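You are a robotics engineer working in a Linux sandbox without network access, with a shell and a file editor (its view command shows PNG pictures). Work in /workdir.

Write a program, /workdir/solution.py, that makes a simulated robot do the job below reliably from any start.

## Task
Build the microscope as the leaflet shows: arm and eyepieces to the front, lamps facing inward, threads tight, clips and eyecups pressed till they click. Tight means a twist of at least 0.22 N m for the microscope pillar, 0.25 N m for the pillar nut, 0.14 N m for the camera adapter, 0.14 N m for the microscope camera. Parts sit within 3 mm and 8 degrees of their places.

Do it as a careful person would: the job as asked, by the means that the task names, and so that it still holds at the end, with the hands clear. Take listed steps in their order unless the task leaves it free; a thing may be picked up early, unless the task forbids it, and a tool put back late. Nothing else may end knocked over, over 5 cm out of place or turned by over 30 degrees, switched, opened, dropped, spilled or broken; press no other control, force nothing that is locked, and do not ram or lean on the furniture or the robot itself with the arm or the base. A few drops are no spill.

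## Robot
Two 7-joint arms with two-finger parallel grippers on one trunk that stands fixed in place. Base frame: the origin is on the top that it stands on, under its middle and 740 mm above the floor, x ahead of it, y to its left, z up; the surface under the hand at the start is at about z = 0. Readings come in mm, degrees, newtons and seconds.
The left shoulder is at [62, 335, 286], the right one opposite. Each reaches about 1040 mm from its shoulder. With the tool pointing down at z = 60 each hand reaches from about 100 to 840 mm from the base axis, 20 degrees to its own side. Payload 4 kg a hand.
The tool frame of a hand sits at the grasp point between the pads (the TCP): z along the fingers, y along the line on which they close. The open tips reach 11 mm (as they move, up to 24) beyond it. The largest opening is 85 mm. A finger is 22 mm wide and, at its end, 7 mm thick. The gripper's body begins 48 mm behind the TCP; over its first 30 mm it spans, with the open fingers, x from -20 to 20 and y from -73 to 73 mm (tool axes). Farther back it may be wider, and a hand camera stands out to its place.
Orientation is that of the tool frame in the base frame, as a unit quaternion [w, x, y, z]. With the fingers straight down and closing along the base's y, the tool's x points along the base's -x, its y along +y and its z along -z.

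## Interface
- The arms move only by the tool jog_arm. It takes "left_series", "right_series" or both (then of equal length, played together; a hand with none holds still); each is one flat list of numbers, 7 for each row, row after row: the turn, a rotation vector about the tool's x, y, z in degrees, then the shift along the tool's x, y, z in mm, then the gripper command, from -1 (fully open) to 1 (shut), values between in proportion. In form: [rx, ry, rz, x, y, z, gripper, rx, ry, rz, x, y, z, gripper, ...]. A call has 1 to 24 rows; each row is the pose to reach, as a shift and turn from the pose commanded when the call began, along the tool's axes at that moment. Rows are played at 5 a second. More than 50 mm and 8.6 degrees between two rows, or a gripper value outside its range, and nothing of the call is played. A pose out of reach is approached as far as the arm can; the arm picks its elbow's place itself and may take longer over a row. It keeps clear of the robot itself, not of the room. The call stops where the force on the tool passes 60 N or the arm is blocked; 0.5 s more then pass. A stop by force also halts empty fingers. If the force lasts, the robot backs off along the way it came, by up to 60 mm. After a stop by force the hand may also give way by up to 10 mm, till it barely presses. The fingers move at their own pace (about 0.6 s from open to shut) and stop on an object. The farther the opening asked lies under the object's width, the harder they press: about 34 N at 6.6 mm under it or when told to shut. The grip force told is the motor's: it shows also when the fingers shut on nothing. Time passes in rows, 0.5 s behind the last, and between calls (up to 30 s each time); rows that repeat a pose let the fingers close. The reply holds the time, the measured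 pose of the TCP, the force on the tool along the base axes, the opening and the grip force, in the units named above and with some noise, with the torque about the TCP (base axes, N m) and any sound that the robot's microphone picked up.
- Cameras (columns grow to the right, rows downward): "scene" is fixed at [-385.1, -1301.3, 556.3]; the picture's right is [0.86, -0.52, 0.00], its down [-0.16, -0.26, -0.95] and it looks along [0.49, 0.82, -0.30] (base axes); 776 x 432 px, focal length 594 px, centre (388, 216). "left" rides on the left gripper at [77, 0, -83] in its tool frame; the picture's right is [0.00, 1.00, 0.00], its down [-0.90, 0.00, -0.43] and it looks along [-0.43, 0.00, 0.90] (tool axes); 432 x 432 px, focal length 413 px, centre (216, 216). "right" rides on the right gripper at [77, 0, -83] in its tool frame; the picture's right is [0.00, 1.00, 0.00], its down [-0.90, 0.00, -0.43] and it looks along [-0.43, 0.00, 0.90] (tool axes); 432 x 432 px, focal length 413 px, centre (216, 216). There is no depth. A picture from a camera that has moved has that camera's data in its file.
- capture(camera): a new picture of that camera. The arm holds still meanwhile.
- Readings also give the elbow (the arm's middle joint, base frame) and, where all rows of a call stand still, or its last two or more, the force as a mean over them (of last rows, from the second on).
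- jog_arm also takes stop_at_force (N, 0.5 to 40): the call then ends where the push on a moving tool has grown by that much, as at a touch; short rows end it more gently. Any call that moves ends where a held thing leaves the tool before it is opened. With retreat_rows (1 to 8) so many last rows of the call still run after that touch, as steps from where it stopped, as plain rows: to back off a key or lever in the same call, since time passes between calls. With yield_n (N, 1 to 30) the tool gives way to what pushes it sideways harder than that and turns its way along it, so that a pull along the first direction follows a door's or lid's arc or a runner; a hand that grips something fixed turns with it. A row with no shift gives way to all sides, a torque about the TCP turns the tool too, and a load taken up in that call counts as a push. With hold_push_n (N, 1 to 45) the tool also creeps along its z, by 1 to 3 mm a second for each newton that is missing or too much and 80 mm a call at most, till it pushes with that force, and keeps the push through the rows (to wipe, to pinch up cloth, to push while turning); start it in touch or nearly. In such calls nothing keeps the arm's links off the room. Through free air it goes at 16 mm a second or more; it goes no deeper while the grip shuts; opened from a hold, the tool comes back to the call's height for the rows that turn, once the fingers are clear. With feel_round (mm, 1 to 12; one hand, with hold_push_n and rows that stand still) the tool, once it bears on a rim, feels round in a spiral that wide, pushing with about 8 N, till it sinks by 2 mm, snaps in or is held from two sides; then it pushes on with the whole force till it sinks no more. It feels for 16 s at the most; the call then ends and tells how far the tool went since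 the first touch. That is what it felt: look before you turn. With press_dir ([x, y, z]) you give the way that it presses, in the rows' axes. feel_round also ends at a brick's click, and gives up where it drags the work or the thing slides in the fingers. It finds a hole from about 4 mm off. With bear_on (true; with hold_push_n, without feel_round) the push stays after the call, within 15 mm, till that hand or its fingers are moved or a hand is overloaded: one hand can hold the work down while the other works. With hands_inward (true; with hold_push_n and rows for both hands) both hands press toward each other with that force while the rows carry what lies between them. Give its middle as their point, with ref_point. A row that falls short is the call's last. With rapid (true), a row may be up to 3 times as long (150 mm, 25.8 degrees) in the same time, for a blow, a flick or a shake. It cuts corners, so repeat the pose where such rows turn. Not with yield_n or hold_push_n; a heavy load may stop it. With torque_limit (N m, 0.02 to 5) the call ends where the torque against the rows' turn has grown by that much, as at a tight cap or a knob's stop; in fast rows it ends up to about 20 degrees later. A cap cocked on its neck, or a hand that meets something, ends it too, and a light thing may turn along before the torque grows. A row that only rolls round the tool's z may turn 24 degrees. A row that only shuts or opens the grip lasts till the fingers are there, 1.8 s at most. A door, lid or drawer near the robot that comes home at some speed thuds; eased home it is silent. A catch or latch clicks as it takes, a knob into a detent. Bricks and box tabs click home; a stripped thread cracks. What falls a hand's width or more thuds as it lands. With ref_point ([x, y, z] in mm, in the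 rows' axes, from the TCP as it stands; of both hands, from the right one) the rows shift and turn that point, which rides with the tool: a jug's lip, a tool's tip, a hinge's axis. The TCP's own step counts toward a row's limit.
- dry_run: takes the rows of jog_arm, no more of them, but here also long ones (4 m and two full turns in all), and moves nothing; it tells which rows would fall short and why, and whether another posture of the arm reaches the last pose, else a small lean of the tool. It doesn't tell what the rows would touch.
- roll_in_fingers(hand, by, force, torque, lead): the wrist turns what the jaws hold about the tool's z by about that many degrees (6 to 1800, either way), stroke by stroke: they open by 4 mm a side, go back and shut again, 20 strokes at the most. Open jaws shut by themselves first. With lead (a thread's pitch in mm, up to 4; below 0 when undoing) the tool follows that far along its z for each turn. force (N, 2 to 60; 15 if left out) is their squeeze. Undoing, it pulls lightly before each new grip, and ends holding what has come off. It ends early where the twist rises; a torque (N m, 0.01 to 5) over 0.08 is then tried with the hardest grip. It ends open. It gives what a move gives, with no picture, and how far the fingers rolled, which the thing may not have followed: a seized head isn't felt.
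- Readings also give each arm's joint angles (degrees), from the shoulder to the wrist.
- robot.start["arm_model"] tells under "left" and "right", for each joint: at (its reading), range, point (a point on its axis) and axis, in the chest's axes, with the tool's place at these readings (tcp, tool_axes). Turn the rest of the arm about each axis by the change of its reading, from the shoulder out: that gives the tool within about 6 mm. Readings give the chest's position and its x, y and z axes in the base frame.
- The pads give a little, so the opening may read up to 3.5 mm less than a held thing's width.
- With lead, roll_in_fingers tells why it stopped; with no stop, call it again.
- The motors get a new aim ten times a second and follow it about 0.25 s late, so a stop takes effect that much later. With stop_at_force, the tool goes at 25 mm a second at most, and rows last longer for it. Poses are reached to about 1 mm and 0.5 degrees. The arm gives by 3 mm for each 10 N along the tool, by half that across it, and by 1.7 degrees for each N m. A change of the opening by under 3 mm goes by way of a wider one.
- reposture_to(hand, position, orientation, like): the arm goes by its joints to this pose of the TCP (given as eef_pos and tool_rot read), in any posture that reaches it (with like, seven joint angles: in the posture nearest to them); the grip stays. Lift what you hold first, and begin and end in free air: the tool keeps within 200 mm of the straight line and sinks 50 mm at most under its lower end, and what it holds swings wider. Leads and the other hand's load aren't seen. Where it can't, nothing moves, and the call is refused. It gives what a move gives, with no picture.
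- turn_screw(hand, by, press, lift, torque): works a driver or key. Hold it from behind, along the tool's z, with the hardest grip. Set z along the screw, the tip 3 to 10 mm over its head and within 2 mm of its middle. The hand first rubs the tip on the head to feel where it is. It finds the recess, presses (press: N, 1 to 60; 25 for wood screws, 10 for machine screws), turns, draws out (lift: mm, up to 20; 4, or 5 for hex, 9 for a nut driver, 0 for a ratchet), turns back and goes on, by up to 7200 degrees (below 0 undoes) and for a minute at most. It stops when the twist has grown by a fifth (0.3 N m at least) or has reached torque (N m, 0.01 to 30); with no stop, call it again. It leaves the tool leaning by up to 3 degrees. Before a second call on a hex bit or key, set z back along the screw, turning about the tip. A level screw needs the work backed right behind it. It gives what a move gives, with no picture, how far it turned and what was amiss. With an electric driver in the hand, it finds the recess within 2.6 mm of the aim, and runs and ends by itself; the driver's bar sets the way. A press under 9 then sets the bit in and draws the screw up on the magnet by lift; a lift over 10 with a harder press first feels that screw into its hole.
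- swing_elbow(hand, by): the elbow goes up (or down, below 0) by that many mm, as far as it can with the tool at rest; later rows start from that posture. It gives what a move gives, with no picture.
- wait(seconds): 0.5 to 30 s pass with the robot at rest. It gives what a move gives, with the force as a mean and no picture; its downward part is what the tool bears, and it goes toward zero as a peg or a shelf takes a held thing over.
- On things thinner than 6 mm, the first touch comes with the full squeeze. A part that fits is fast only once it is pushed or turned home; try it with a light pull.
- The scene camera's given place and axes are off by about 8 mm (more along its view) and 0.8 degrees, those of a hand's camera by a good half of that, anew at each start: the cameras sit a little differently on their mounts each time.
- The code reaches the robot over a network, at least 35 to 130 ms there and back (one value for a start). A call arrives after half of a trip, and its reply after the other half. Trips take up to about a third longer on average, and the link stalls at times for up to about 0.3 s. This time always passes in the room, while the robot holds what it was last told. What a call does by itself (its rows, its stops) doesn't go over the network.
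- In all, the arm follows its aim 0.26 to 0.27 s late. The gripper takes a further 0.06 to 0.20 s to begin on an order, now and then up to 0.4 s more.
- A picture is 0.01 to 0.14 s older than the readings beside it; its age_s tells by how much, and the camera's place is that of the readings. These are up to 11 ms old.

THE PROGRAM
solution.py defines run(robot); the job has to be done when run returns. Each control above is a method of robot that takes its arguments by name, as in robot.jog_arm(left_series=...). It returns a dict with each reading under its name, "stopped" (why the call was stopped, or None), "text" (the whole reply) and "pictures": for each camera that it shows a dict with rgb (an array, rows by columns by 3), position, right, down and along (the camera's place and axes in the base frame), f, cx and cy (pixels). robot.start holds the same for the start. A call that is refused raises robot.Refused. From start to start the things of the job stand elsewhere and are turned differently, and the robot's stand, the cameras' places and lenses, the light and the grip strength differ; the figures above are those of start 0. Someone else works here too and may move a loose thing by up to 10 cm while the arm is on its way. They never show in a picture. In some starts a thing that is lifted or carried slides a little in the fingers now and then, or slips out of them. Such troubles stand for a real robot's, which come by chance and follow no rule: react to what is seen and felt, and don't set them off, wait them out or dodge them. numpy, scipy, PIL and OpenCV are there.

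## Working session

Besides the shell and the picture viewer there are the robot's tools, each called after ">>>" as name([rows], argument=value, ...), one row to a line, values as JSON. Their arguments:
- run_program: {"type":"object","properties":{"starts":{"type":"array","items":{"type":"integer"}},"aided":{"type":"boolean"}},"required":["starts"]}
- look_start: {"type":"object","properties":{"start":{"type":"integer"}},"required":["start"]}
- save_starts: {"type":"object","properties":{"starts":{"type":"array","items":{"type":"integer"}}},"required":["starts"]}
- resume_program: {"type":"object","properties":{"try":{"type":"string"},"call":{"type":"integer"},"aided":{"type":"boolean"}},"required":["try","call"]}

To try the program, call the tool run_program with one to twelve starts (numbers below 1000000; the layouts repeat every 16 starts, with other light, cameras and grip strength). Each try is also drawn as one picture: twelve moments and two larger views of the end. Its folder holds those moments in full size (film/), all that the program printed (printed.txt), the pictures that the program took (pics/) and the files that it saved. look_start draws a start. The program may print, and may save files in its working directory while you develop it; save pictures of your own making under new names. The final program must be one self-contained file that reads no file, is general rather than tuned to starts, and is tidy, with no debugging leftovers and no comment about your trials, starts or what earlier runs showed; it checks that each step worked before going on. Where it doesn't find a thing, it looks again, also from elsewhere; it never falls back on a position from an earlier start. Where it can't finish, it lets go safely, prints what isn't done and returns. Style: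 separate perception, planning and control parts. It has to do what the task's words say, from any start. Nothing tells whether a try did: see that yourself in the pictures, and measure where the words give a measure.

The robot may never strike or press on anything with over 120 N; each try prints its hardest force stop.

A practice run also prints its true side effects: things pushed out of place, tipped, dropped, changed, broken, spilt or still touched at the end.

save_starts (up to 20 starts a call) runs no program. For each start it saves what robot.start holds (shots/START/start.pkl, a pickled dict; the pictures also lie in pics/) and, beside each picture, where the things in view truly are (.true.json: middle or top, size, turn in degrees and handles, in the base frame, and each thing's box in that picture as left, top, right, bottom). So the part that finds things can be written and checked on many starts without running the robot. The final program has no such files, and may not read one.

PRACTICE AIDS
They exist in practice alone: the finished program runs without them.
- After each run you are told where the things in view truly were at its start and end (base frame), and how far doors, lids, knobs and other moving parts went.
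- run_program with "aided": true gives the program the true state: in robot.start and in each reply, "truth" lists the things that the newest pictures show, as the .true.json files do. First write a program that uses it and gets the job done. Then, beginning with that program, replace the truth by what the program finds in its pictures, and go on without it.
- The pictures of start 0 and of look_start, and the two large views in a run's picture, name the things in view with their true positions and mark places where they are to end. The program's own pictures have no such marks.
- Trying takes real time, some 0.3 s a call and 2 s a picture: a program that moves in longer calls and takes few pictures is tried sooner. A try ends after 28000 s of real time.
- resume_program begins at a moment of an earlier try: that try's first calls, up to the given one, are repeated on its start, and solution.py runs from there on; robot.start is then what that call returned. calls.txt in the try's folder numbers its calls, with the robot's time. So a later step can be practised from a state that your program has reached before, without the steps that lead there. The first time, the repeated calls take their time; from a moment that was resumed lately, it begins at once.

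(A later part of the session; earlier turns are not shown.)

```bash
cd /workdir; ls; wc -l src/*
```

```text
cal.py
crop.py
d2.py
dev.py
devlib.py
dims.py
e1.py
e2.py
lib.py
lst.py
meas.py
mk.sh
mont.py
pics
pm.py
runs
s1.py
shots
solution.py
src
start0
sv.py
t1.py
t2.py
t3.py
t4.py
tmp
x0.py
x1.py
x2.py
   16 src/00_head.py
  202 src/10_geometry.py
  200 src/20_models.py
  287 src/30_vision.py
   92 src/34_calibration.py
  369 src/36_finding.py
  224 src/50_planning.py
   99 src/60_control.py
 1489 total
```

```bash
cd /workdir; cat src/00_head.py src/10_geometry.py src/20_models.py
```

```text
"""Builds the stereo microscope of the leaflet with a two-armed robot.

The file has five parts: geometry, the models of the parts and of the hand,
perception, planning and control.  The job that ties them together comes last.
Lengths are in mm and angles in degrees; a pose is a 4 x 4 matrix.
"""
import itertools
from collections import Counter
from dataclasses import dataclass
from functools import cached_property, lru_cache

import cv2
import numpy as np
from scipy.spatial import ConvexHull, cKDTree
from scipy.spatial.transform import Rotation


# ======================================================================
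# Geometry
# ======================================================================

UP = np.array([0.0, 0.0, 1.0])


def shift(x=0.0, y=0.0, z=0.0):
    pose = np.eye(4)
    pose[:3, 3] = x, y, z
    return pose


def turn(axis, degrees):
    """The pose turned about the axis 'x', 'y' or 'z'."""
    i = 'xyz'.index(axis)
    j, k = (i + 1) % 3, (i + 2) % 3
    c, s = np.cos(np.radians(degrees)), np.sin(np.radians(degrees))
    pose = np.eye(4)
    pose[j, j], pose[j, k], pose[k, j], pose[k, k] = c, -s, s, c
    return pose


def make_pose(rotation, position):
    pose = np.eye(4)
    pose[:3, :3], pose[:3, 3] = rotation, position
    return pose


def inverse(pose):
    return make_pose(pose[:3, :3].T, -pose[:3, :3].T @ pose[:3, 3])


def apply(pose, points):
    return np.asarray(points, float) @ pose[:3, :3].T + pose[:3, 3]


def from_twist(twist):
    """The pose for a shift (3 numbers) and a rotation vector (3 more)."""
    return make_pose(Rotation.from_rotvec(twist[3:6], degrees=True).as_matrix(), twist[:3])


def to_twist(pose):
    return np.r_[pose[:3, 3], Rotation.from_matrix(pose[:3, :3]).as_rotvec(degrees=True)]


def gap(a, b):
    """The distance and the angle between two poses."""
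    twist = to_twist(inverse(a) @ b)
    return np.linalg.norm(twist[:3]), np.linalg.norm(twist[3:])


def between(a, b, share):
    return a @ from_twist(to_twist(inverse(a) @ b) * share)


def unit(vector):
    return vector / np.maximum(np.linalg.norm(vector, axis=-1, keepdims=True), 1e-9)


def heading(vector):
    return np.degrees(np.arctan2(vector[1], vector[0]))


def level_pose(pose, z=0.0):
    """The pose set upright at a height, with its heading kept."""
    return shift(*pose[:2, 3], z) @ turn('z', heading(pose[:3, 0]))


def angle_between(a, b):
    return np.degrees(np.arccos(np.clip(unit(a) @ unit(b), -1, 1)))


def wrap(degrees):
    return (degrees + 180) % 360 - 180


def lathe(profile, pose=np.eye(4), sides=36):
    """A round solid.  The profile lists (radius, z) points, from below over the
    outside to the top; a third entry gives the material from that point on."""
    angles = np.linspace(0, 2 * np.pi, sides, endpoint=False)
    rings = [np.c_[r * np.cos(angles), r * np.sin(angles), np.full(sides, z)] for r, z, *_ in profile]
    return apply(pose, rings), materials_along(profile)


def slab(length, width, corner, profile, pose=np.eye(4)):
    """A solid with the outline of a rounded rectangle.  The profile lists
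    (inset, z) points as for lathe; an inset of None stands for the middle."""
    steps = 5 if corner > 2 else 1
    angles = np.radians([90 * (side + k / steps) for side in range(4) for k in range(steps + 1)])
    signs = np.repeat([[1, 1], [-1, 1], [-1, -1], [1, -1]], steps + 1, axis=0)
    rings = []
    for inset, z, *_ in profile:
        ring = np.zeros((len(angles), 2))
        if inset is not None:
            radius = max(corner - inset, 0.2)
            ring = signs * ([length / 2 - inset - radius, width / 2 - inset - radius])
            ring = ring + radius * np.c_[np.cos(angles), np.sin(angles)]
        rings.append(np.c_[ring, np.full(len(ring), z)])
    return apply(pose, rings), materials_along(profile)


def block(xs, ys, zs, material, corner=0.2, bevel=0.0):
    """A box between the given bounds."""
    profile = [(None, zs[0], material), (0, zs[0]), (0, zs[1]), (None, zs[1])]
    if bevel:
        profile[1:3] = [(bevel, zs[0]), (0, zs[0] + bevel), (0, zs[1] - bevel), (bevel, zs[1])]
    return slab(xs[1] - xs[0], ys[1] - ys[0], corner, profile, shift(np.mean(xs), np.mean(ys)))


def rod(start, end, radius, material):
    """A cylinder between two points."""
    start, end = np.array(start, float), np.array(end, float)
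    length = np.linalg.norm(end - start)
    rotation = Rotation.align_vectors([end - start], [UP])[0].as_matrix()
    profile = [(0, 0, material), (radius, 0), (radius, length), (0, length)]
    return lathe(profile, make_pose(rotation, start), 16)


def materials_along(profile):
    materials = []
    for point in profile[:-1]:
        materials.append(point[2] if len(point) > 2 else materials[-1])
    return materials


class Mesh:
    """The flat faces of some solids, with points along their edges."""

    def __init__(self, solids):
        quads, materials, ends, sides = [], [], [], []
        count = 0
        for rings, ring_materials in solids:
            bands, n = len(rings) - 1, rings.shape[1]
            following = np.roll(rings, -1, axis=1)
            quads.append(np.stack([rings[:-1], following[:-1], following[1:], rings[1:]], 2).reshape(-1, 4, 3))
            materials.append(np.repeat(ring_materials, n))
            face = count + np.arange(bands * n).reshape(bands, n)
            closed = np.allclose(rings[0], rings[-1])
            below, above = (np.roll(face, 1, 0), face) if closed else (face[:-1], face[1:])
            rim = slice(0, -1) if closed else slice(1, -1)
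            ends += [np.stack([rings[rim], following[rim]], 2).reshape(-1, 2, 3),
                     np.stack([rings[:-1], rings[1:]], 2).reshape(-1, 2, 3)]
            sides += [np.c_[below.ravel(), above.ravel()], np.c_[np.roll(face, 1, 1).ravel(), face.ravel()]]
            count += bands * n
        self.quads, self.materials = np.vstack(quads), np.concatenate(materials)
        cross = np.cross(self.quads[:, 2] - self.quads[:, 0], self.quads[:, 3] - self.quads[:, 1])
        self.normals, self.areas = unit(cross), np.linalg.norm(cross, axis=1) / 2
        self.centres = self.quads.mean(1)
        self.edge_ends, self.edge_faces = np.vstack(ends), np.vstack(sides)
        corners = self.quads.reshape(-1, 3)
        self.low, self.high = corners.min(0), corners.max(0)
        self.middle = (self.low + self.high) / 2
        self.radius = np.linalg.norm(corners - self.middle, axis=1).max()

    @cached_property
    def edge_samples(self):
        """Points on the edges that can show: point, direction, length, both faces, whether it is a crease."""
        first, second = self.edge_faces.T
        bend = (self.normals[first] * self.normals[second]).sum(1)
        painted = self.materials[first] != self.materials[second]
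        along = self.edge_ends[:, 1] - self.edge_ends[:, 0]
        length = np.linalg.norm(along, axis=1)
        counts = np.where(((bend < 0.9999) | painted) & (length > 0.5), np.ceil(length / 2.5), 0).astype(int)
        edge = np.repeat(np.arange(len(counts)), counts)
        share = (np.arange(len(edge)) - (np.cumsum(counts) - counts)[edge] + 0.5) / counts[edge]
        points = self.edge_ends[edge, 0] + along[edge] * share[:, None]
        crease = (bend < 0.5) | painted
        return points, unit(along[edge]), length[edge] / counts[edge], self.edge_faces[edge], crease[edge]

    def scatter(self, count, weights=1.0):
        """Points spread evenly over the faces, and the face of each."""
        total = np.cumsum(self.areas * weights)
        index = np.arange(count)
        face = np.searchsorted(total, (index + 0.5) / count * total[-1])
        u, v = (index * 0.7548777 % 1)[:, None], (index * 0.5698403 % 1)[:, None]
        a, b, c, d = self.quads[face].transpose(1, 0, 2)
        near, far = np.linalg.norm(b - a, axis=1)[:, None], np.linalg.norm(c - d, axis=1)[:, None]
        v = v * (near + far) / (near + np.sqrt(near ** 2 + v * (far ** 2 - near ** 2)) + 1e-9)
        return (a + (b - a) * u) * (1 - v) + (d + (c - d) * u) * v, face

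    @cached_property
    def cloud(self):
        """Points some 4 mm apart that stand for the solid in collision tests."""
        points = np.vstack([self.scatter(int(self.areas.sum() / 8))[0], self.edge_samples[0]])
        return points[np.unique(np.floor(points / 4).astype(int), axis=0, return_index=True)[1]]

    @cached_property
    def mass_centre(self):
        triangles = np.vstack([self.quads[:, :3], self.quads[:, [0, 2, 3]]]) - self.middle
        volumes = np.linalg.det(triangles)
        return self.middle + volumes @ triangles.sum(1) / 4 / volumes.sum()

    def toppled(self, down):
        """The pose in which it comes to rest on the plane z = 0, if set down with that direction downward."""
        planes = ConvexHull(self.quads.reshape(-1, 3) - self.mass_centre).equations
        for _ in range(8):
            plane = planes[np.argmax(planes[:, :3] @ down / -planes[:, 3])]
            down = plane[:3]
        rotation = Rotation.align_vectors([-UP], [down])[0].as_matrix()
        return make_pose(rotation, -plane[3] * UP - rotation @ self.mass_centre)


# ======================================================================
# Models of the parts and of the hand
# ======================================================================

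DARK, WHITE, CHROME, BLUE, RED, BRASS, GREY, WOOD = range(8)
TINTS = np.array([[45, 45, 48], [205, 203, 200], [160, 160, 160], [25, 70, 170],
                  [185, 25, 22], [170, 130, 30], [80, 82, 90], [150, 108, 68]], float)


def tube_mesh(inner, outer, height, material):
    return Mesh([lathe([(inner, 0, material), (outer, 0), (outer, height), (inner, height), (inner, 0)])])


def base_mesh():
    solids = [slab(210, 180, 18, [(None, 0, WHITE), (2.6, 0), (0, 2.6), (0, 17.4), (2.6, 20), (None, 20)]),
              lathe([(4.7, 20, CHROME), (4.7, 33.8), (4, 34.5), (0, 34.5)], shift(75), 20),
              lathe([(34.7, 20, WHITE), (34.7, 22.6), (29.5, 22.6, GREY), (29.5, 20.5), (0, 20.5)], shift(-20), 48)]
    for side in (-1, 1):
        solids += [lathe([(7, 20, CHROME), (7, 27.7), (2.9, 27.7), (2.9, 20), (0, 20)], shift(26, 22 * side), 20),
                   slab(23, 23, 1.5, [(0, 20, DARK), (0, 42), (4.9, 42), (4.9, 22), (None, 22)], shift(-20, 72 * side))]
    return Mesh(solids)


def clip_mesh():
    return Mesh([lathe([(0, 0, CHROME), (2.4, 0), (2.4, 7.3), (6, 7.3), (6, 18), (5, 19), (0, 19)], sides=20),
                 block((-42, -4), (-3.8, 3.8), (8.5, 9.3), CHROME)])


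def lamp_mesh():
    neck = [(0, 0, 44.5), (0, 0, 65.7), (5, 0, 77), (16.5, 0, 79)]
    shade = [(0, 0, DARK), (9, 0), (9, 15), (5, 21), (0, 21)]
    return Mesh([block((-6, 6), (-6, 6), (0, 22), DARK), block((-8, 8), (-8, 8), (22, 44.5), DARK, 1.2),
                 *(rod(a, b, 3.9, CHROME) for a, b in zip(neck, neck[1:])),
                 lathe(shade, shift(30, 0, 65.4) @ turn('y', -43), 24)])


def arm_mesh():
    knob = [(0, 26.3, DARK), (17, 26.3), (17, 43.8), (14, 46.8), (0, 46.8)]
    return Mesh([block((-28, 28), (-25, 25), (0, 60), WHITE, 6),
                 lathe([(11.5, 60.05, WHITE), (11.49, 60.1, GREY), (0, 60.1)]),
                 block((-40, -28), (-15, 15), (15.5, 55.5), DARK),
                 block((-66, -28), (-19.6, 19.6), (0, 15.3), WHITE),
                 lathe([(26.5, 0, WHITE), (35, 0), (35, 15.4), (26.5, 15.4), (26.5, 0)], shift(-95), 48),
                 *(lathe(knob, shift(-11, 0, 35.5) @ turn('x', angle)) for angle in (-90, 90))])


def tube_mouth(side):
    """The mouth of one of the head's two eyepiece tubes."""
    return shift(-49, 31 * side, 69.7) @ turn('y', -45)


def head_mesh():
    tube = [(15.5, -50, WHITE), (15.5, -24, DARK), (15.5, 0), (12.1, 0), (12.1, -24), (0, -24)]
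    return Mesh([lathe([(0, 0, DARK), (20, 0), (20, 11)]),
                 block((-28, 28), (-47, 47), (11, 51), WHITE, 6, 4),
                 lathe([(16, 51, DARK), (16, 65), (10.8, 65), (10.8, 51.5, GREY), (0, 51.5)], shift(9)),
                 *(lathe(tube, tube_mouth(side)) for side in (-1, 1))])


MESHES = {
    'base': base_mesh(),
    'disc': Mesh([lathe([(0, 0, DARK), (29, 0), (29, 8), (0, 8)], sides=48)]),
    'clip': clip_mesh(),
    'lamp': lamp_mesh(),
    'pillar': Mesh([lathe([(0, 0, CHROME), (20.3, 0), (20.3, 12), (18, 16), (11, 16), (11, 199), (5, 199),
                           (5, 210.3), (4.3, 211), (0, 211)])]),
    'sleeve': tube_mesh(11.5, 17, 104, GREY),
    'arm': arm_mesh(),
    'collar': tube_mesh(12, 19, 20, BLUE),
    'nut': Mesh([lathe([(0, 12, DARK), (5, 12), (5, 0), (19.7, 0), (19.7, 15.6), (15.3, 20, GREY), (0, 20)])]),
    'zoom': Mesh([lathe([(0, 0, DARK), (22.7, 0), (22.7, 18.5, WHITE), (26, 18.5), (26, 48), (29, 48), (29, 56, DARK),
                         (29.5, 56), (29.5, 76), (29, 76, WHITE), (29, 100), (21, 100), (21, 90), (0, 90)], sides=48)]),
    'head': head_mesh(),
    'relay': Mesh([lathe([(0, 0, BRASS), (10, 0), (10, 26), (7.3, 26, GREY), (0, 26)])]),
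    'adapter': Mesh([lathe([(0, 0, CHROME), (20, 0), (20, 19), (17, 23), (17, 38), (11.7, 38, DARK), (11.7, 44),
                            (9, 44), (9, 41), (0, 41)])]),
    'camera': Mesh([lathe([(0, 0, DARK), (16.7, 0), (16.7, 8)]),
                    slab(48, 48, 5, [(None, 8, RED), (0, 8), (0, 44.2), (0.8, 45), (4, 45, GREY), (None, 45)])]),
    'eyepiece': Mesh([lathe([(0, 0, CHROME), (11.2, 0), (11.2, 24.5, DARK), (15, 24.5), (15, 46.6), (12.7, 46.6),
                             (12.7, 52), (9.2, 52, GREY), (0, 52)])]),
    'eyecup': Mesh([lathe([(13, 0, DARK), (16.8, 0), (16.8, 9), (18.5, 17), (17.4, 17), (10.2, 7), (10.2, 5.6),
                           (13, 5.6), (13, 0)])]),
}


# Things that stay where they are.  A rack's frame lies under the first thing that it holds.
SOCKETS, POSTS = (0, 70), ((20, -68), (20, -110))
SOCKET_SOLID = (26, 26, 1, [(0, 3, WOOD), (0, 24), (6.3, 24), (6.3, 3), (None, 3)])
SOCKET = Mesh([slab(*SOCKET_SOLID)])
LAMP_RACK = Mesh([block((-20, 64), (-22.5, 92.5), (0, 3), WOOD, 3), *(slab(*SOCKET_SOLID, shift(y=y)) for y in SOCKETS)])
DISC_RACK = Mesh([block((-32, 32), (-123, 33), (0, 3), WOOD, 3), lathe([(20, 3, WOOD), (20, 12), (0, 12)]),
                  *(lathe([(7.5, 3, WOOD), (7.5, 13.6), (2.8, 13.6), (2.8, 6), (0, 6)], shift(*post), 16) for post in POSTS)])
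PEDESTAL = Mesh([lathe([(47, 0, WHITE), (47, 290), (35, 330), (0, 340)], sides=20)])
MAST = Mesh([lathe([(38, 0, GREY), (38, 90), (0, 90)], sides=16), rod((0, 0, 60), (-260, 0, 620), 24, GREY)])


def fingertip_reach(width):
    """How far the fingertips stand out beyond the TCP."""
    return np.interp(width, [0, 15, 42, 65, 85], [23.9, 24.3, 22.3, 17.9, 10.9])


def finger_boxes(width):
    """The bounds (x, y, z) of the links of both fingers in the tool frame."""
    tip, inner = fingertip_reach(width), width / 2
    links = [(11, inner, inner + 7, tip - 38, tip), (11, inner + 7, inner + 14, tip - 45, tip - 8),
             (14, inner, inner + 32, tip - 58, tip - 38), (20, inner / 2, 50 + 0.28 * width, -50, tip - 50)]
    return [((-half, half), sorted((side * near, side * far)), (back, front))
            for half, near, far, back, front in links for side in (-1, 1)]


def hand_boxes(width):
    """The fingers, the gripper's body and the cameras on it."""
    spread = 62 + 0.14 * width
    return np.array(finger_boxes(width) + [
        ((-20, 20), (-spread, spread), (-95, -46)), ((-57, 97), (-23, 23), (-140, -76)),
        ((-38, 38), (-42, 42), (-140, -88)), ((-45, 90), (-46, 46), (-190, -140))])


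@dataclass(frozen=True)
class Grip:
    """Where the fingers take a part: across a width, with their tips no lower than the floor
    as long as they are within the shoulder's radius."""
    width: float
    floor: float
    azimuths: tuple = tuple(range(0, 360, 15))
    centre: float = 0.0
    shoulder: float = 22.0


SQUARE = (0, 90, 180, 270)
GRIPS = {
    'disc': [Grip(58, 3.4)],
    'clip': [Grip(12, 10.5, shoulder=4.5)],
    'lamp': [Grip(16, 24.5, SQUARE, shoulder=12)],
    'pillar': [Grip(22, 165), Grip(22, 80)],
    'sleeve': [Grip(34, 72), Grip(34, 45)],
    'arm': [Grip(68, 37, (90, 270), centre=-6), Grip(50, 30, (0, 180), centre=16)],
    'collar': [Grip(38, 3)],
    'nut': [Grip(39.5, 3)],
    'zoom': [Grip(58, 77), Grip(58, 52)],
    'head': [Grip(32, 52.7, centre=9)],
    'relay': [Grip(20, 15.5)],
    'adapter': [Grip(34, 24.5)],
    'camera': [Grip(48, 20, SQUARE)],
    'eyepiece': [Grip(30, 27)],
    'eyecup': [Grip(35, 2.5)],
}
PILLAR_FOOT = Grip(40.6, 2.0)

WEIGHTS = {kind: 0.5 for kind in MESHES} | {'pillar': 4.1, 'arm': 3.7, 'zoom': 3.7, 'head': 3.4, 'camera': 1.2}

# The turn about its own axis after which a part looks the same; 0 for round parts.
SYMMETRY = {kind: 0 for kind in MESHES} | {'base': 360, 'clip': 360, 'lamp': 360, 'arm': 360, 'head': 360, 'camera': 90}


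@dataclass(frozen=True)
class Thread:
    """A part rests this high on the start of its thread, and is tight at this torque (N m)."""
    start: float
    pitch: float
    torque: float


@dataclass(frozen=True)
class Step:
    """A step of the leaflet: a part goes in by a depth, to its seat on a part built before.
    It has a lead if the first stretch of that way is a loose fit."""
    name: str
    kind: str
    onto: str
    seat: np.ndarray
    depth: float
    lead: float = 0.0
    click: bool = False
    thread: Thread = None


STEPS = [
    Step('stage disc', 'disc', 'base', shift(-20, 0, 20.5), 2.2),
    *(Step(f'{name} clip', 'clip', 'base', shift(26, 22 * side, 20.4), 7.3, click=True)
      for name, side in (('first', 1), ('second', -1))),
    *(Step(f'{name} lamp', 'lamp', 'base', shift(-20, 72 * side, 20) @ turn('z', -90 * side), 22)
      for name, side in (('first', 1), ('second', -1))),
    Step('pillar', 'pillar', 'base', shift(75, 0, 20), 14.5, thread=Thread(6.4, 1.5, 0.22)),
    Step('riser sleeve', 'sleeve', 'pillar', shift(z=16), 195, lead=12),
    Step('focus arm', 'arm', 'pillar', shift(z=120), 91, lead=12),
    Step('collar', 'collar', 'pillar', shift(z=180), 31, lead=12),
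    Step('pillar nut', 'nut', 'pillar', shift(z=200), 11, thread=Thread(9, 1.5, 0.25)),
    Step('zoom body', 'zoom', 'focus arm', shift(-95, 0, 15.4 - 48), 48, lead=18.5),
    Step('viewing head', 'head', 'zoom body', shift(z=89), 11),
    Step('relay lens', 'relay', 'viewing head', shift(9, 0, 51.5), 13.5),
    Step('camera adapter', 'adapter', 'viewing head', shift(9, 0, 57), 8, thread=Thread(3, 1.0, 0.14)),
    Step('camera', 'camera', 'camera adapter', shift(z=38), 6, thread=Thread(2, 1.0, 0.14)),
    *(Step(f'{name} eyepiece', 'eyepiece', 'viewing head', tube_mouth(side) @ shift(z=-24.5), 24.5)
      for name, side in (('first', 1), ('second', -1))),
    *(Step(f'{name} eyecup', 'eyecup', f'{name} eyepiece', shift(z=46.6), 5.4, click=True)
      for name in ('first', 'second')),
]
```

```bash
cd /workdir; cat src/30_vision.py src/34_calibration.py
```

```text
# ======================================================================
# Perception
# ======================================================================

@dataclass(eq=False)
class Body:
    """A mesh at a pose."""
    mesh: Mesh
    pose: np.ndarray

    @property
    def middle(self):
        return apply(self.pose, self.mesh.middle)

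    @property
    def cloud(self):
        return apply(self.pose, self.mesh.cloud)


class View:
    """A picture, the pose of its camera (x right, y down, z along) and the robot's own parts in sight."""

    def __init__(self, picture, camera, mount_error=np.eye(4), own_parts=()):
        axes = np.c_[picture['right'], picture['down'], picture['along']]
        self.told = make_pose(Rotation.from_matrix(axes).as_matrix(), picture['position'])
        self.pose = self.told @ mount_error
        self.camera, self.rgb = camera, picture['rgb']
        self.focal = picture['f']
        self.centre = np.array([picture['cx'], picture['cy']]) - 0.5
        self.size = np.array(self.rgb.shape[1::-1])
        self.own_parts = list(own_parts)
        self.rendered = (None,)

    @property
    def eye(self):
        return self.pose[:3, 3]

    def project(self, points):
        """The pixels of some points, and their depths."""
        local = (points - self.eye) @ self.pose[:3, :3]
        depth = local[..., 2]
        return self.centre + self.focal * local[..., :2] / np.maximum(depth, 1)[..., None], depth

    def rays(self, pixels):
        flat = (np.asarray(pixels) - self.centre) / self.focal
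        return flat @ self.pose[:3, :2].T + self.pose[:3, 2]

    def on_plane(self, pixels, z=0.0):
        rays = self.rays(pixels)
        return self.eye + rays * (z - self.eye[2]) / np.minimum(rays[..., 2:], -0.05)

    def inside(self, pixels, margin=2):
        return ((pixels > margin) & (pixels < self.size - 1 - margin)).all(-1)

    def hidden(self, points, bodies, slack=1.0):
        """Which points lie behind one of the bodies."""
        pixels, depths = self.project(points)
        result = np.zeros(len(points), bool)
        if not len(points):
            return result
        for body in bodies:
            eye = apply(inverse(body.pose), self.eye)
            mesh = body.mesh
            facing = ((eye - mesh.centres) * mesh.normals).sum(1) > 0
            corners, corner_depths = self.project(apply(body.pose, mesh.quads[facing]))
            low, high = corners.min(1), corners.max(1)
            near = np.flatnonzero((corner_depths.min(1) > 5) & (low < pixels.max(0)).all(1)
                                  & (high > pixels.min(0)).all(1))
            u, v = pixels[:, :1], pixels[:, 1:]
            point, face = np.nonzero((u > low[near, 0]) & (u < high[near, 0]) & (v > low[near, 1]) & (v < high[near, 1]))
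            face = near[face]
            side = np.roll(corners[face], -1, 1) - corners[face]
            offset = pixels[point, None] - corners[face]
            within = (side[..., 0] * offset[..., 1] - side[..., 1] * offset[..., 0] <= 1e-9).all(1)
            local = apply(inverse(body.pose), points[point])
            normals = mesh.normals[facing][face]
            behind = ((mesh.centres[facing][face] - local) * normals).sum(1)
            slant = (unit(eye - local) * normals).sum(1)
            result[point[within & (behind > slack * slant + 0.02)]] = True
        return result

    @cached_property
    def smooth(self):
        return blur(self.rgb, 0.6)

    def background(self, bodies):
        """For each pixel, how much it looks like the desk or like the body that should show there,
        and the height of that surface."""
        key = b''.join(body.pose.tobytes() for body in bodies)
        if self.rendered[0] != key:
            image = np.zeros((*self.rgb.shape[:2], 2), np.float32)
            image[..., 0] = WOOD
            faces = [face for body in [*bodies, *self.own_parts] for face in self.faces_of(body)]
            for _, corners, material, height in sorted(faces, key=lambda face: -face[0]):
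                cv2.fillConvexPoly(image, corners, (material, height))
            expected = np.take_along_axis(self.likeness, image[..., :1].astype(int), 2)[..., 0]
            self.rendered = key, np.maximum(expected, self.likeness[..., WOOD]), cv2.dilate(image[..., 1], np.ones((5, 5)))
        return self.rendered[1:]

    def faces_of(self, body):
        """The depth, the corners, the material and the height of each face that is turned to the camera."""
        mesh = body.mesh
        facing = ((apply(inverse(body.pose), self.eye) - mesh.centres) * mesh.normals).sum(1) > 0
        quads = apply(body.pose, mesh.quads[facing])
        corners, depths = self.project(quads)
        shown = (depths.min(1) > 5) & (corners.max(1) > 0).all(1) & (corners.min(1) < self.size).all(1)
        heights = quads[shown, :, 2].max(1) + (1000 if body in self.own_parts else 0)
        return zip(depths[shown].mean(1), np.rint(corners[shown]).astype(np.int32),
                   mesh.materials[facing][shown].tolist(), heights.tolist())

    @cached_property
    def hues(self):
        """The brightness, warmth and greenness of each pixel, measured against the desk's wood."""
        red, green, blue = np.log(self.smooth + 8).transpose(2, 0, 1)
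        level, warmth, greenness = (red + green + blue) / 3, red - blue, green - (red + blue) / 2
        wooden = (warmth > 0.33) & (warmth < 0.9) & (np.abs(greenness - 0.04) < 0.08)
        weight = wooden + np.float32(1e-4)
        usual = [np.median(plane[wooden]) if wooden.sum() > 500 else default
                 for plane, default in ((warmth, 0.6), (greenness, 0.04))]
        return level - blur(level * weight, 50) / blur(weight, 50), warmth - usual[0], greenness - usual[1]

    @cached_property
    def likeness(self):
        """How much each pixel looks like each material, from 0 to 1."""
        level, warmth, greenness = self.hues
        glow = warmth + 0.15 * np.minimum(level, 0)
        neutral = band(glow, -9, -0.27, 0.1) * band(warmth, -1.1, 9, 0.12) * band(greenness, -0.16, 0.08, 0.05)
        planes = {DARK: neutral * band(level, -9, 0.05, 0.2), WHITE: neutral * band(level, -0.15, 9, 0.2),
                  CHROME: neutral * band(level, -0.7, 9, 0.3), GREY: neutral * band(level, -9, 0.35, 0.2),
                  BLUE: band(warmth, -9, -1.3, 0.2), RED: band(greenness, -9, -0.35, 0.1) * band(warmth, 0.3, 9, 0.2),
                  BRASS: band(warmth, -0.15, 9, 0.15) * band(greenness, 0.08, 9, 0.04),
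                  WOOD: band(glow, -0.22, 0.6, 0.1) * band(greenness, -0.11, 0.08, 0.04)}
        return np.dstack([planes[material] for material in sorted(planes)]).astype(np.float32)


def blur(image, sigma):
    return cv2.GaussianBlur(image.astype(np.float32), (0, 0), sigma)


def band(values, low, high, softness):
    """1 well between the bounds, 0 well outside."""
    return np.clip(0.5 + np.minimum(values - low, high - values) / (2 * softness), 0, 1)


def sample(image, pixels):
    pixels = pixels.astype(np.float32)
    return cv2.remap(image, pixels[..., 0], pixels[..., 1], cv2.INTER_LINEAR, borderMode=cv2.BORDER_REPLICATE)


class Outline:
    """The edges that a body shows in a view, and the edges of the picture across each of them."""

    STEP = 0.5

    def __init__(self, body, view, others=(), reach=6.0, most=500):
        mesh = body.mesh
        points, directions, lengths, faces, crease = mesh.edge_samples
        eye = apply(inverse(body.pose), view.eye)
        facing = (((eye - mesh.centres) * mesh.normals).sum(1) > 0)[faces]
        rim = facing[:, 0] != facing[:, 1]
        index = np.flatnonzero(rim | (crease & facing.all(1)))
        pixels, depths = view.project(apply(body.pose, points[index]))
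        self.total = lengths[index].sum()
        index = index[view.inside(pixels, 4) & (depths > 20)]
        index = index[np.unique(np.linspace(0, len(index) - 1, min(len(index), 2 * most)).astype(int))]
        index = index[~view.hidden(apply(body.pose, points[index]), [body])]
        self.unblocked = ~view.hidden(apply(body.pose, points[index]), list(others) + view.own_parts, 0.3)
        self.index = index = index[self.unblocked]
        self.view = view
        self.points = apply(body.pose, points[index])
        self.pixels, self.depths = view.project(self.points)
        tangent = view.project(apply(body.pose, points[index] + 0.1 * directions[index]))[0] - self.pixels
        size = np.linalg.norm(tangent, axis=1) * 10 * lengths[index]
        tangent = unit(tangent)
        inner = np.where(facing[index, 0], faces[index, 0], faces[index, 1])
        outer = faces[index].sum(1) - inner
        inward = mesh.centres[inner] - points[index]
        inward = inward - directions[index] * (inward * directions[index]).sum(1, keepdims=True)
        inward = view.project(apply(body.pose, points[index] + 0.1 * unit(inward)))[0] - self.pixels
        normals = tangent[:, ::-1] * [1, -1]
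        self.normals = normals * np.where((normals * inward).sum(1) > 0, -1, 1)[:, None]
        self.rim = rim[index]
        self.inner, self.outer = mesh.materials[inner], np.where(self.rim, WOOD, mesh.materials[outer])
        plain = ~self.rim & (self.inner == self.outer)
        mirror = (self.inner == CHROME) & (mesh.normals[inner] @ body.pose[2, :3] < 0.3)
        self.weights = np.minimum(size, 5) * np.where(plain | mirror, 0.35, 1.0)
        self.offsets = np.arange(-np.ceil(reach), np.ceil(reach) + 0.01, self.STEP)
        if len(index):
            self.find_edges(tangent)

    def find_edges(self, tangent):
        """Notes the strength and the exact place of each edge on the lines across the outline."""
        span = np.r_[self.offsets[0] - 2 * self.STEP, self.offsets[0] - self.STEP, self.offsets,
                     self.offsets[-1] + self.STEP, self.offsets[-1] + 2 * self.STEP]
        line = self.pixels[:, None] + span[:, None] * self.normals[:, None]
        colours = sum(sample(self.view.smooth, line + k * tangent[:, None]) for k in (-1.2, 0, 1.2)) / 3
        slope = (colours[:, 2:] - colours[:, :-2]) / (2 * self.STEP)
        steep = np.linalg.norm(slope, axis=2)
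        left, middle, right = steep[:, :-2], steep[:, 1:-1], steep[:, 2:]
        peak = (middle >= left) & (middle > right)
        self.places = self.offsets + self.STEP * peak * (left - right) / np.minimum(2 * (left + right - 2 * middle), -1e-6)
        expected = unit(TINTS[self.outer] - TINTS[self.inner])
        expected[(self.inner == CHROME) | (self.outer == CHROME)] = 0
        agreement = (slope[:, 1:-1] * expected[:, None]).sum(2) / (middle + 1e-6)
        self.strengths = peak * middle ** 2 / (middle ** 2 + 100) * np.where(agreement < -0.2, 0.2, 1.0)
        self.strengths *= (0.6 + 0.4 * middle / (middle.max(1, keepdims=True) + 1e-6))

    def jacobian(self, pivot):
        """How far each point moves across its edge for a twist about the pivot."""
        axes = self.view.pose[:3, :3]
        flat = (self.pixels - self.view.centre) / self.view.focal
        pull = np.c_[self.normals, -(self.normals * flat).sum(1)] @ axes.T * (self.view.focal / self.depths)[:, None]
        return np.c_[pull @ pivot[:3, :3], np.radians(np.cross(self.points - pivot[:3, 3], pull)) @ pivot[:3, :3]]

    def nearest(self, expected, width):
        """The edge that best fits each expected offset, and how well."""
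        fitness = self.strengths * np.exp(-0.5 * ((self.places - expected[:, None]) / width) ** 2)
        best = fitness.argmax(1)
        rows = np.arange(len(best))
        return self.places[rows, best], fitness[rows, best]

    def landscape(self, width):
        """How well an edge fits at each offset."""
        result = self.strengths.copy()
        for k in range(1, min(int(2.5 * width / self.STEP) + 1, result.shape[1])):
            fade = np.exp(-0.5 * (k * self.STEP / width) ** 2)
            result[:, k:] = np.maximum(result[:, k:], self.strengths[:, :-k] * fade)
            result[:, :-k] = np.maximum(result[:, :-k], self.strengths[:, k:] * fade)
        return result


@dataclass
class Fit:
    pose: np.ndarray
    support: float      # the share of the outline that lies on edges of the pictures
    length: float       # the length of that outline in pixels


def fit_pose(body, views, spread, others=(), pivot=None, search=True):
    """Moves a body till its outline lies on the edges in the views.  The spread
    tells how far it may be off along and about the axes of the pivot."""
    pivot = shift(*apply(body.pose, body.mesh.middle * [1, 1, 0])) if pivot is None else pivot
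    spread = np.maximum(np.array(spread, float), 1e-3)
    twist = np.zeros(6)
    pose, support, length = body.pose, 0.0, 0.0
    for stage in range(0 if search else 1, 3):
        reach = 4.0
        if stage == 0:
            arm = np.linalg.norm(apply(pose, body.mesh.middle) - pivot[:3, 3]) + body.mesh.radius
            scale = max(view.focal / np.linalg.norm(view.eye - apply(pose, body.mesh.middle)) for view in views)
            reach = np.clip(2.2 * scale * np.hypot(spread[:3].max(), np.radians(spread[3:].max()) * arm), 4, 45)
        outlines = [Outline(Body(body.mesh, pose), view, others, reach) for view in views]
        outlines = [outline for outline in outlines if len(outline.index)]
        if sum(len(outline.index) for outline in outlines) < 12:
            return Fit(body.pose, 0.0, 0.0)
        jacobian = np.vstack([outline.jacobian(pivot) for outline in outlines])
        weights = np.concatenate([outline.weights for outline in outlines])
        step = search_twist(outlines, jacobian, weights, spread, reach) if stage == 0 else np.zeros(6)
        cuts = np.cumsum([len(outline.index) for outline in outlines])[:-1]
        for width in ((2.0, 1.5, 1.2), (1.5, 1.2, 1.0, 1.0), (1.0, 1.0, 1.0))[stage]:
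            found = [outline.nearest(expected, width) for outline, expected in zip(outlines, np.split(jacobian @ step, cuts))]
            places, fitness = np.concatenate(found, axis=1)
            weighted = jacobian * (weights * fitness / 12)[:, None]
            step = np.linalg.solve(weighted.T @ jacobian + np.diag(spread ** -2), weighted.T @ places - twist / spread ** 2)
        twist = twist + step
        pose = pivot @ from_twist(twist) @ inverse(pivot) @ body.pose
        length = weights.sum()
        support = (weights * fitness).sum() / length
    return Fit(pose, support, length)


def search_twist(outlines, jacobian, weights, spread, reach):
    """Tries many twists, first widely and then round the best ones."""
    random = np.random.default_rng(0)
    keep = np.unique(np.linspace(0, len(weights) - 1, 300).astype(int))
    best = np.zeros((1, 6))
    for share, width, count in ((1.1, max(reach / 10, 1.2), 2500), (0.25, max(reach / 20, 1.0), 60), (0.08, 1.0, 40)):
        landscape = np.vstack([outline.landscape(width) for outline in outlines])[keep]
        landscape = np.pad(landscape, ((0, 0), (1, 1)))
        tried = np.vstack([best, (best[:, None] + random.normal(size=(len(best), count, 6)) * spread * share).reshape(-1, 6)])
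        cells = np.rint(tried @ jacobian[keep].T / Outline.STEP).astype(int) + landscape.shape[1] // 2
        scores = landscape[np.arange(len(keep)), np.clip(cells, 0, landscape.shape[1] - 1)] @ weights[keep]
        scores = scores / weights[keep].sum() - 0.005 * ((tried / spread) ** 2).sum(1)
        best = tried[np.argsort(-scores)[:20]]
    return best[0]



class DeskPicture:
    """The grain of the bare desk in a view, and spots on it that are easy to find again."""

    HALF = 11

    def __init__(self, view):
        self.view = view
        scale = view.focal / np.linalg.norm(view.on_plane(view.centre) - view.eye)
        grey = np.log(view.rgb.sum(2, dtype=np.float32) + 10)
        self.grain = blur(grey, scale) - blur(grey, 4 * scale)
        wood = (blur(view.likeness[..., WOOD], 2 * scale) > 0.6).astype(np.uint8)
        wood[[0, -1]], wood[:, [0, -1]] = 0, 0
        self.bare = (cv2.distanceTransform(wood, cv2.DIST_L2, 3) > 1.4 * self.HALF * scale).astype(np.uint8)
        spots = cv2.goodFeaturesToTrack(self.grain, 90, 0.002, 14 * scale, mask=self.bare, blockSize=int(7 * scale) | 1)
        self.spots = np.zeros((0, 2)) if spots is None else spots[:, 0].astype(float)

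    def patches(self, places, half):
        """Squares of the desk, seen from straight above with a pixel for each mm."""
        steps = np.arange(-half, half + 1)
        square = np.stack([*np.meshgrid(steps, steps), np.zeros((len(steps),) * 2)], -1).reshape(-1, 3)
        return sample(self.grain, self.view.project(places[:, None] + square)[0]).reshape(-1, len(steps), len(steps))

    def matches(self, other, reach):
        """Pixels of this view and of another one that show the same spots."""
        places = self.view.on_plane(self.spots)
        pixels = other.view.project(places)[0]
        seen = other.view.inside(pixels)
        seen[seen] = other.bare[tuple(pixels[seen].astype(int).T[::-1])]
        chosen, pairs = np.flatnonzero(seen)[:25], []
        if len(chosen) < 3:
            return None
        for i, patch, area in zip(chosen, self.patches(places[chosen], self.HALF),
                                  other.patches(places[chosen], self.HALF + reach)):
            offset = correlation_peak(cv2.matchTemplate(area, patch, cv2.TM_CCOEFF_NORMED))
            if offset is not None:
                pairs.append([self.spots[i], other.view.project(places[i] + [*offset, 0])[0]])
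        return np.array(pairs) if len(pairs) >= 3 else None


def correlation_peak(scores):
    """How far the peak lies from the middle, or None if there is no clear one."""
    _, best, _, (u, v) = cv2.minMaxLoc(scores)
    if best < 0.72 or not (0 < u < len(scores) - 1 and 0 < v < len(scores) - 1):
        return None
    near = scores[v - 1:v + 2, u - 1:u + 2].astype(float)
    cross = (near[0, 0] + near[2, 2] - near[0, 2] - near[2, 0]) / 4
    bend = np.array([[near[1] @ [1, -2, 1], cross], [cross, near[:, 1] @ [1, -2, 1]]])
    if np.linalg.eigvalsh(bend)[1] > -0.015:
        return None
    slope = np.array([near[1, 2] - near[1, 0], near[2, 1] - near[0, 1]]) / 2
    return np.array([u, v]) - len(scores) // 2 - np.linalg.solve(bend, slope)


def calibrate(views, errors, reaches=(14, 4)):
    """Finds how the cameras sit on their mounts, so that overlapping views agree on the desk's grain.
    Each view may also be a little off on its own.  Corrects the views and returns the mounts' errors."""
    cameras = sorted(errors)
    first = 6 * len(cameras)
    state = np.concatenate([*(to_twist(errors[camera]) for camera in cameras), np.zeros(2 * len(views))])
    prior = np.r_[np.tile([6, 6, 9, 0.6, 0.6, 0.6], len(cameras)), np.full(2 * len(views), 0.3)] ** -2.0
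    columns = [np.r_[6 * cameras.index(view.camera) + np.arange(6), first + 2 * i + np.arange(2)]
               for i, view in enumerate(views)]

    def locate(i, pixels, values):
        views[i].pose = shift(*values[6:]) @ views[i].told @ from_twist(values[:6])
        return views[i].on_plane(pixels)[:, :2].ravel()

    def linearise(i, pixels):
        moved = [locate(i, pixels, state[columns[i]] + step) for step in np.eye(8) * 0.01]
        places = locate(i, pixels, state[columns[i]])
        jacobian = np.zeros((len(places), len(state)))
        jacobian[:, columns[i]] = (np.array(moved) - places).T / 0.01
        return np.c_[jacobian, places]

    desks = [DeskPicture(view) for view in views]
    for reach in reaches:
        pairs = [(i, j, desks[i].matches(desks[j], reach)) for i, j in itertools.combinations(range(len(views)), 2)]
        rows = [linearise(i, found[:, 0]) - linearise(j, found[:, 1]) for i, j, found in pairs if found is not None]
        if not rows:
            break
        jacobian, misses = np.vstack(rows)[:, :-1], np.vstack(rows)[:, -1]
        step = np.zeros(len(state))
        for tolerance in np.geomspace(reach / 3, 0.25, 8):
            distances = np.linalg.norm((misses + jacobian @ step).reshape(-1, 2), axis=1).repeat(2)
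            weighted = jacobian.T / (tolerance ** 2 + distances ** 2)
            step = -np.linalg.solve(weighted @ jacobian + np.diag(prior), weighted @ misses + prior * state)
        state += step
        for i, view in enumerate(views):
            locate(i, view.centre[None], state[columns[i]])
    return {camera: from_twist(state[6 * i:6 * i + 6]) for i, camera in enumerate(cameras)}
```

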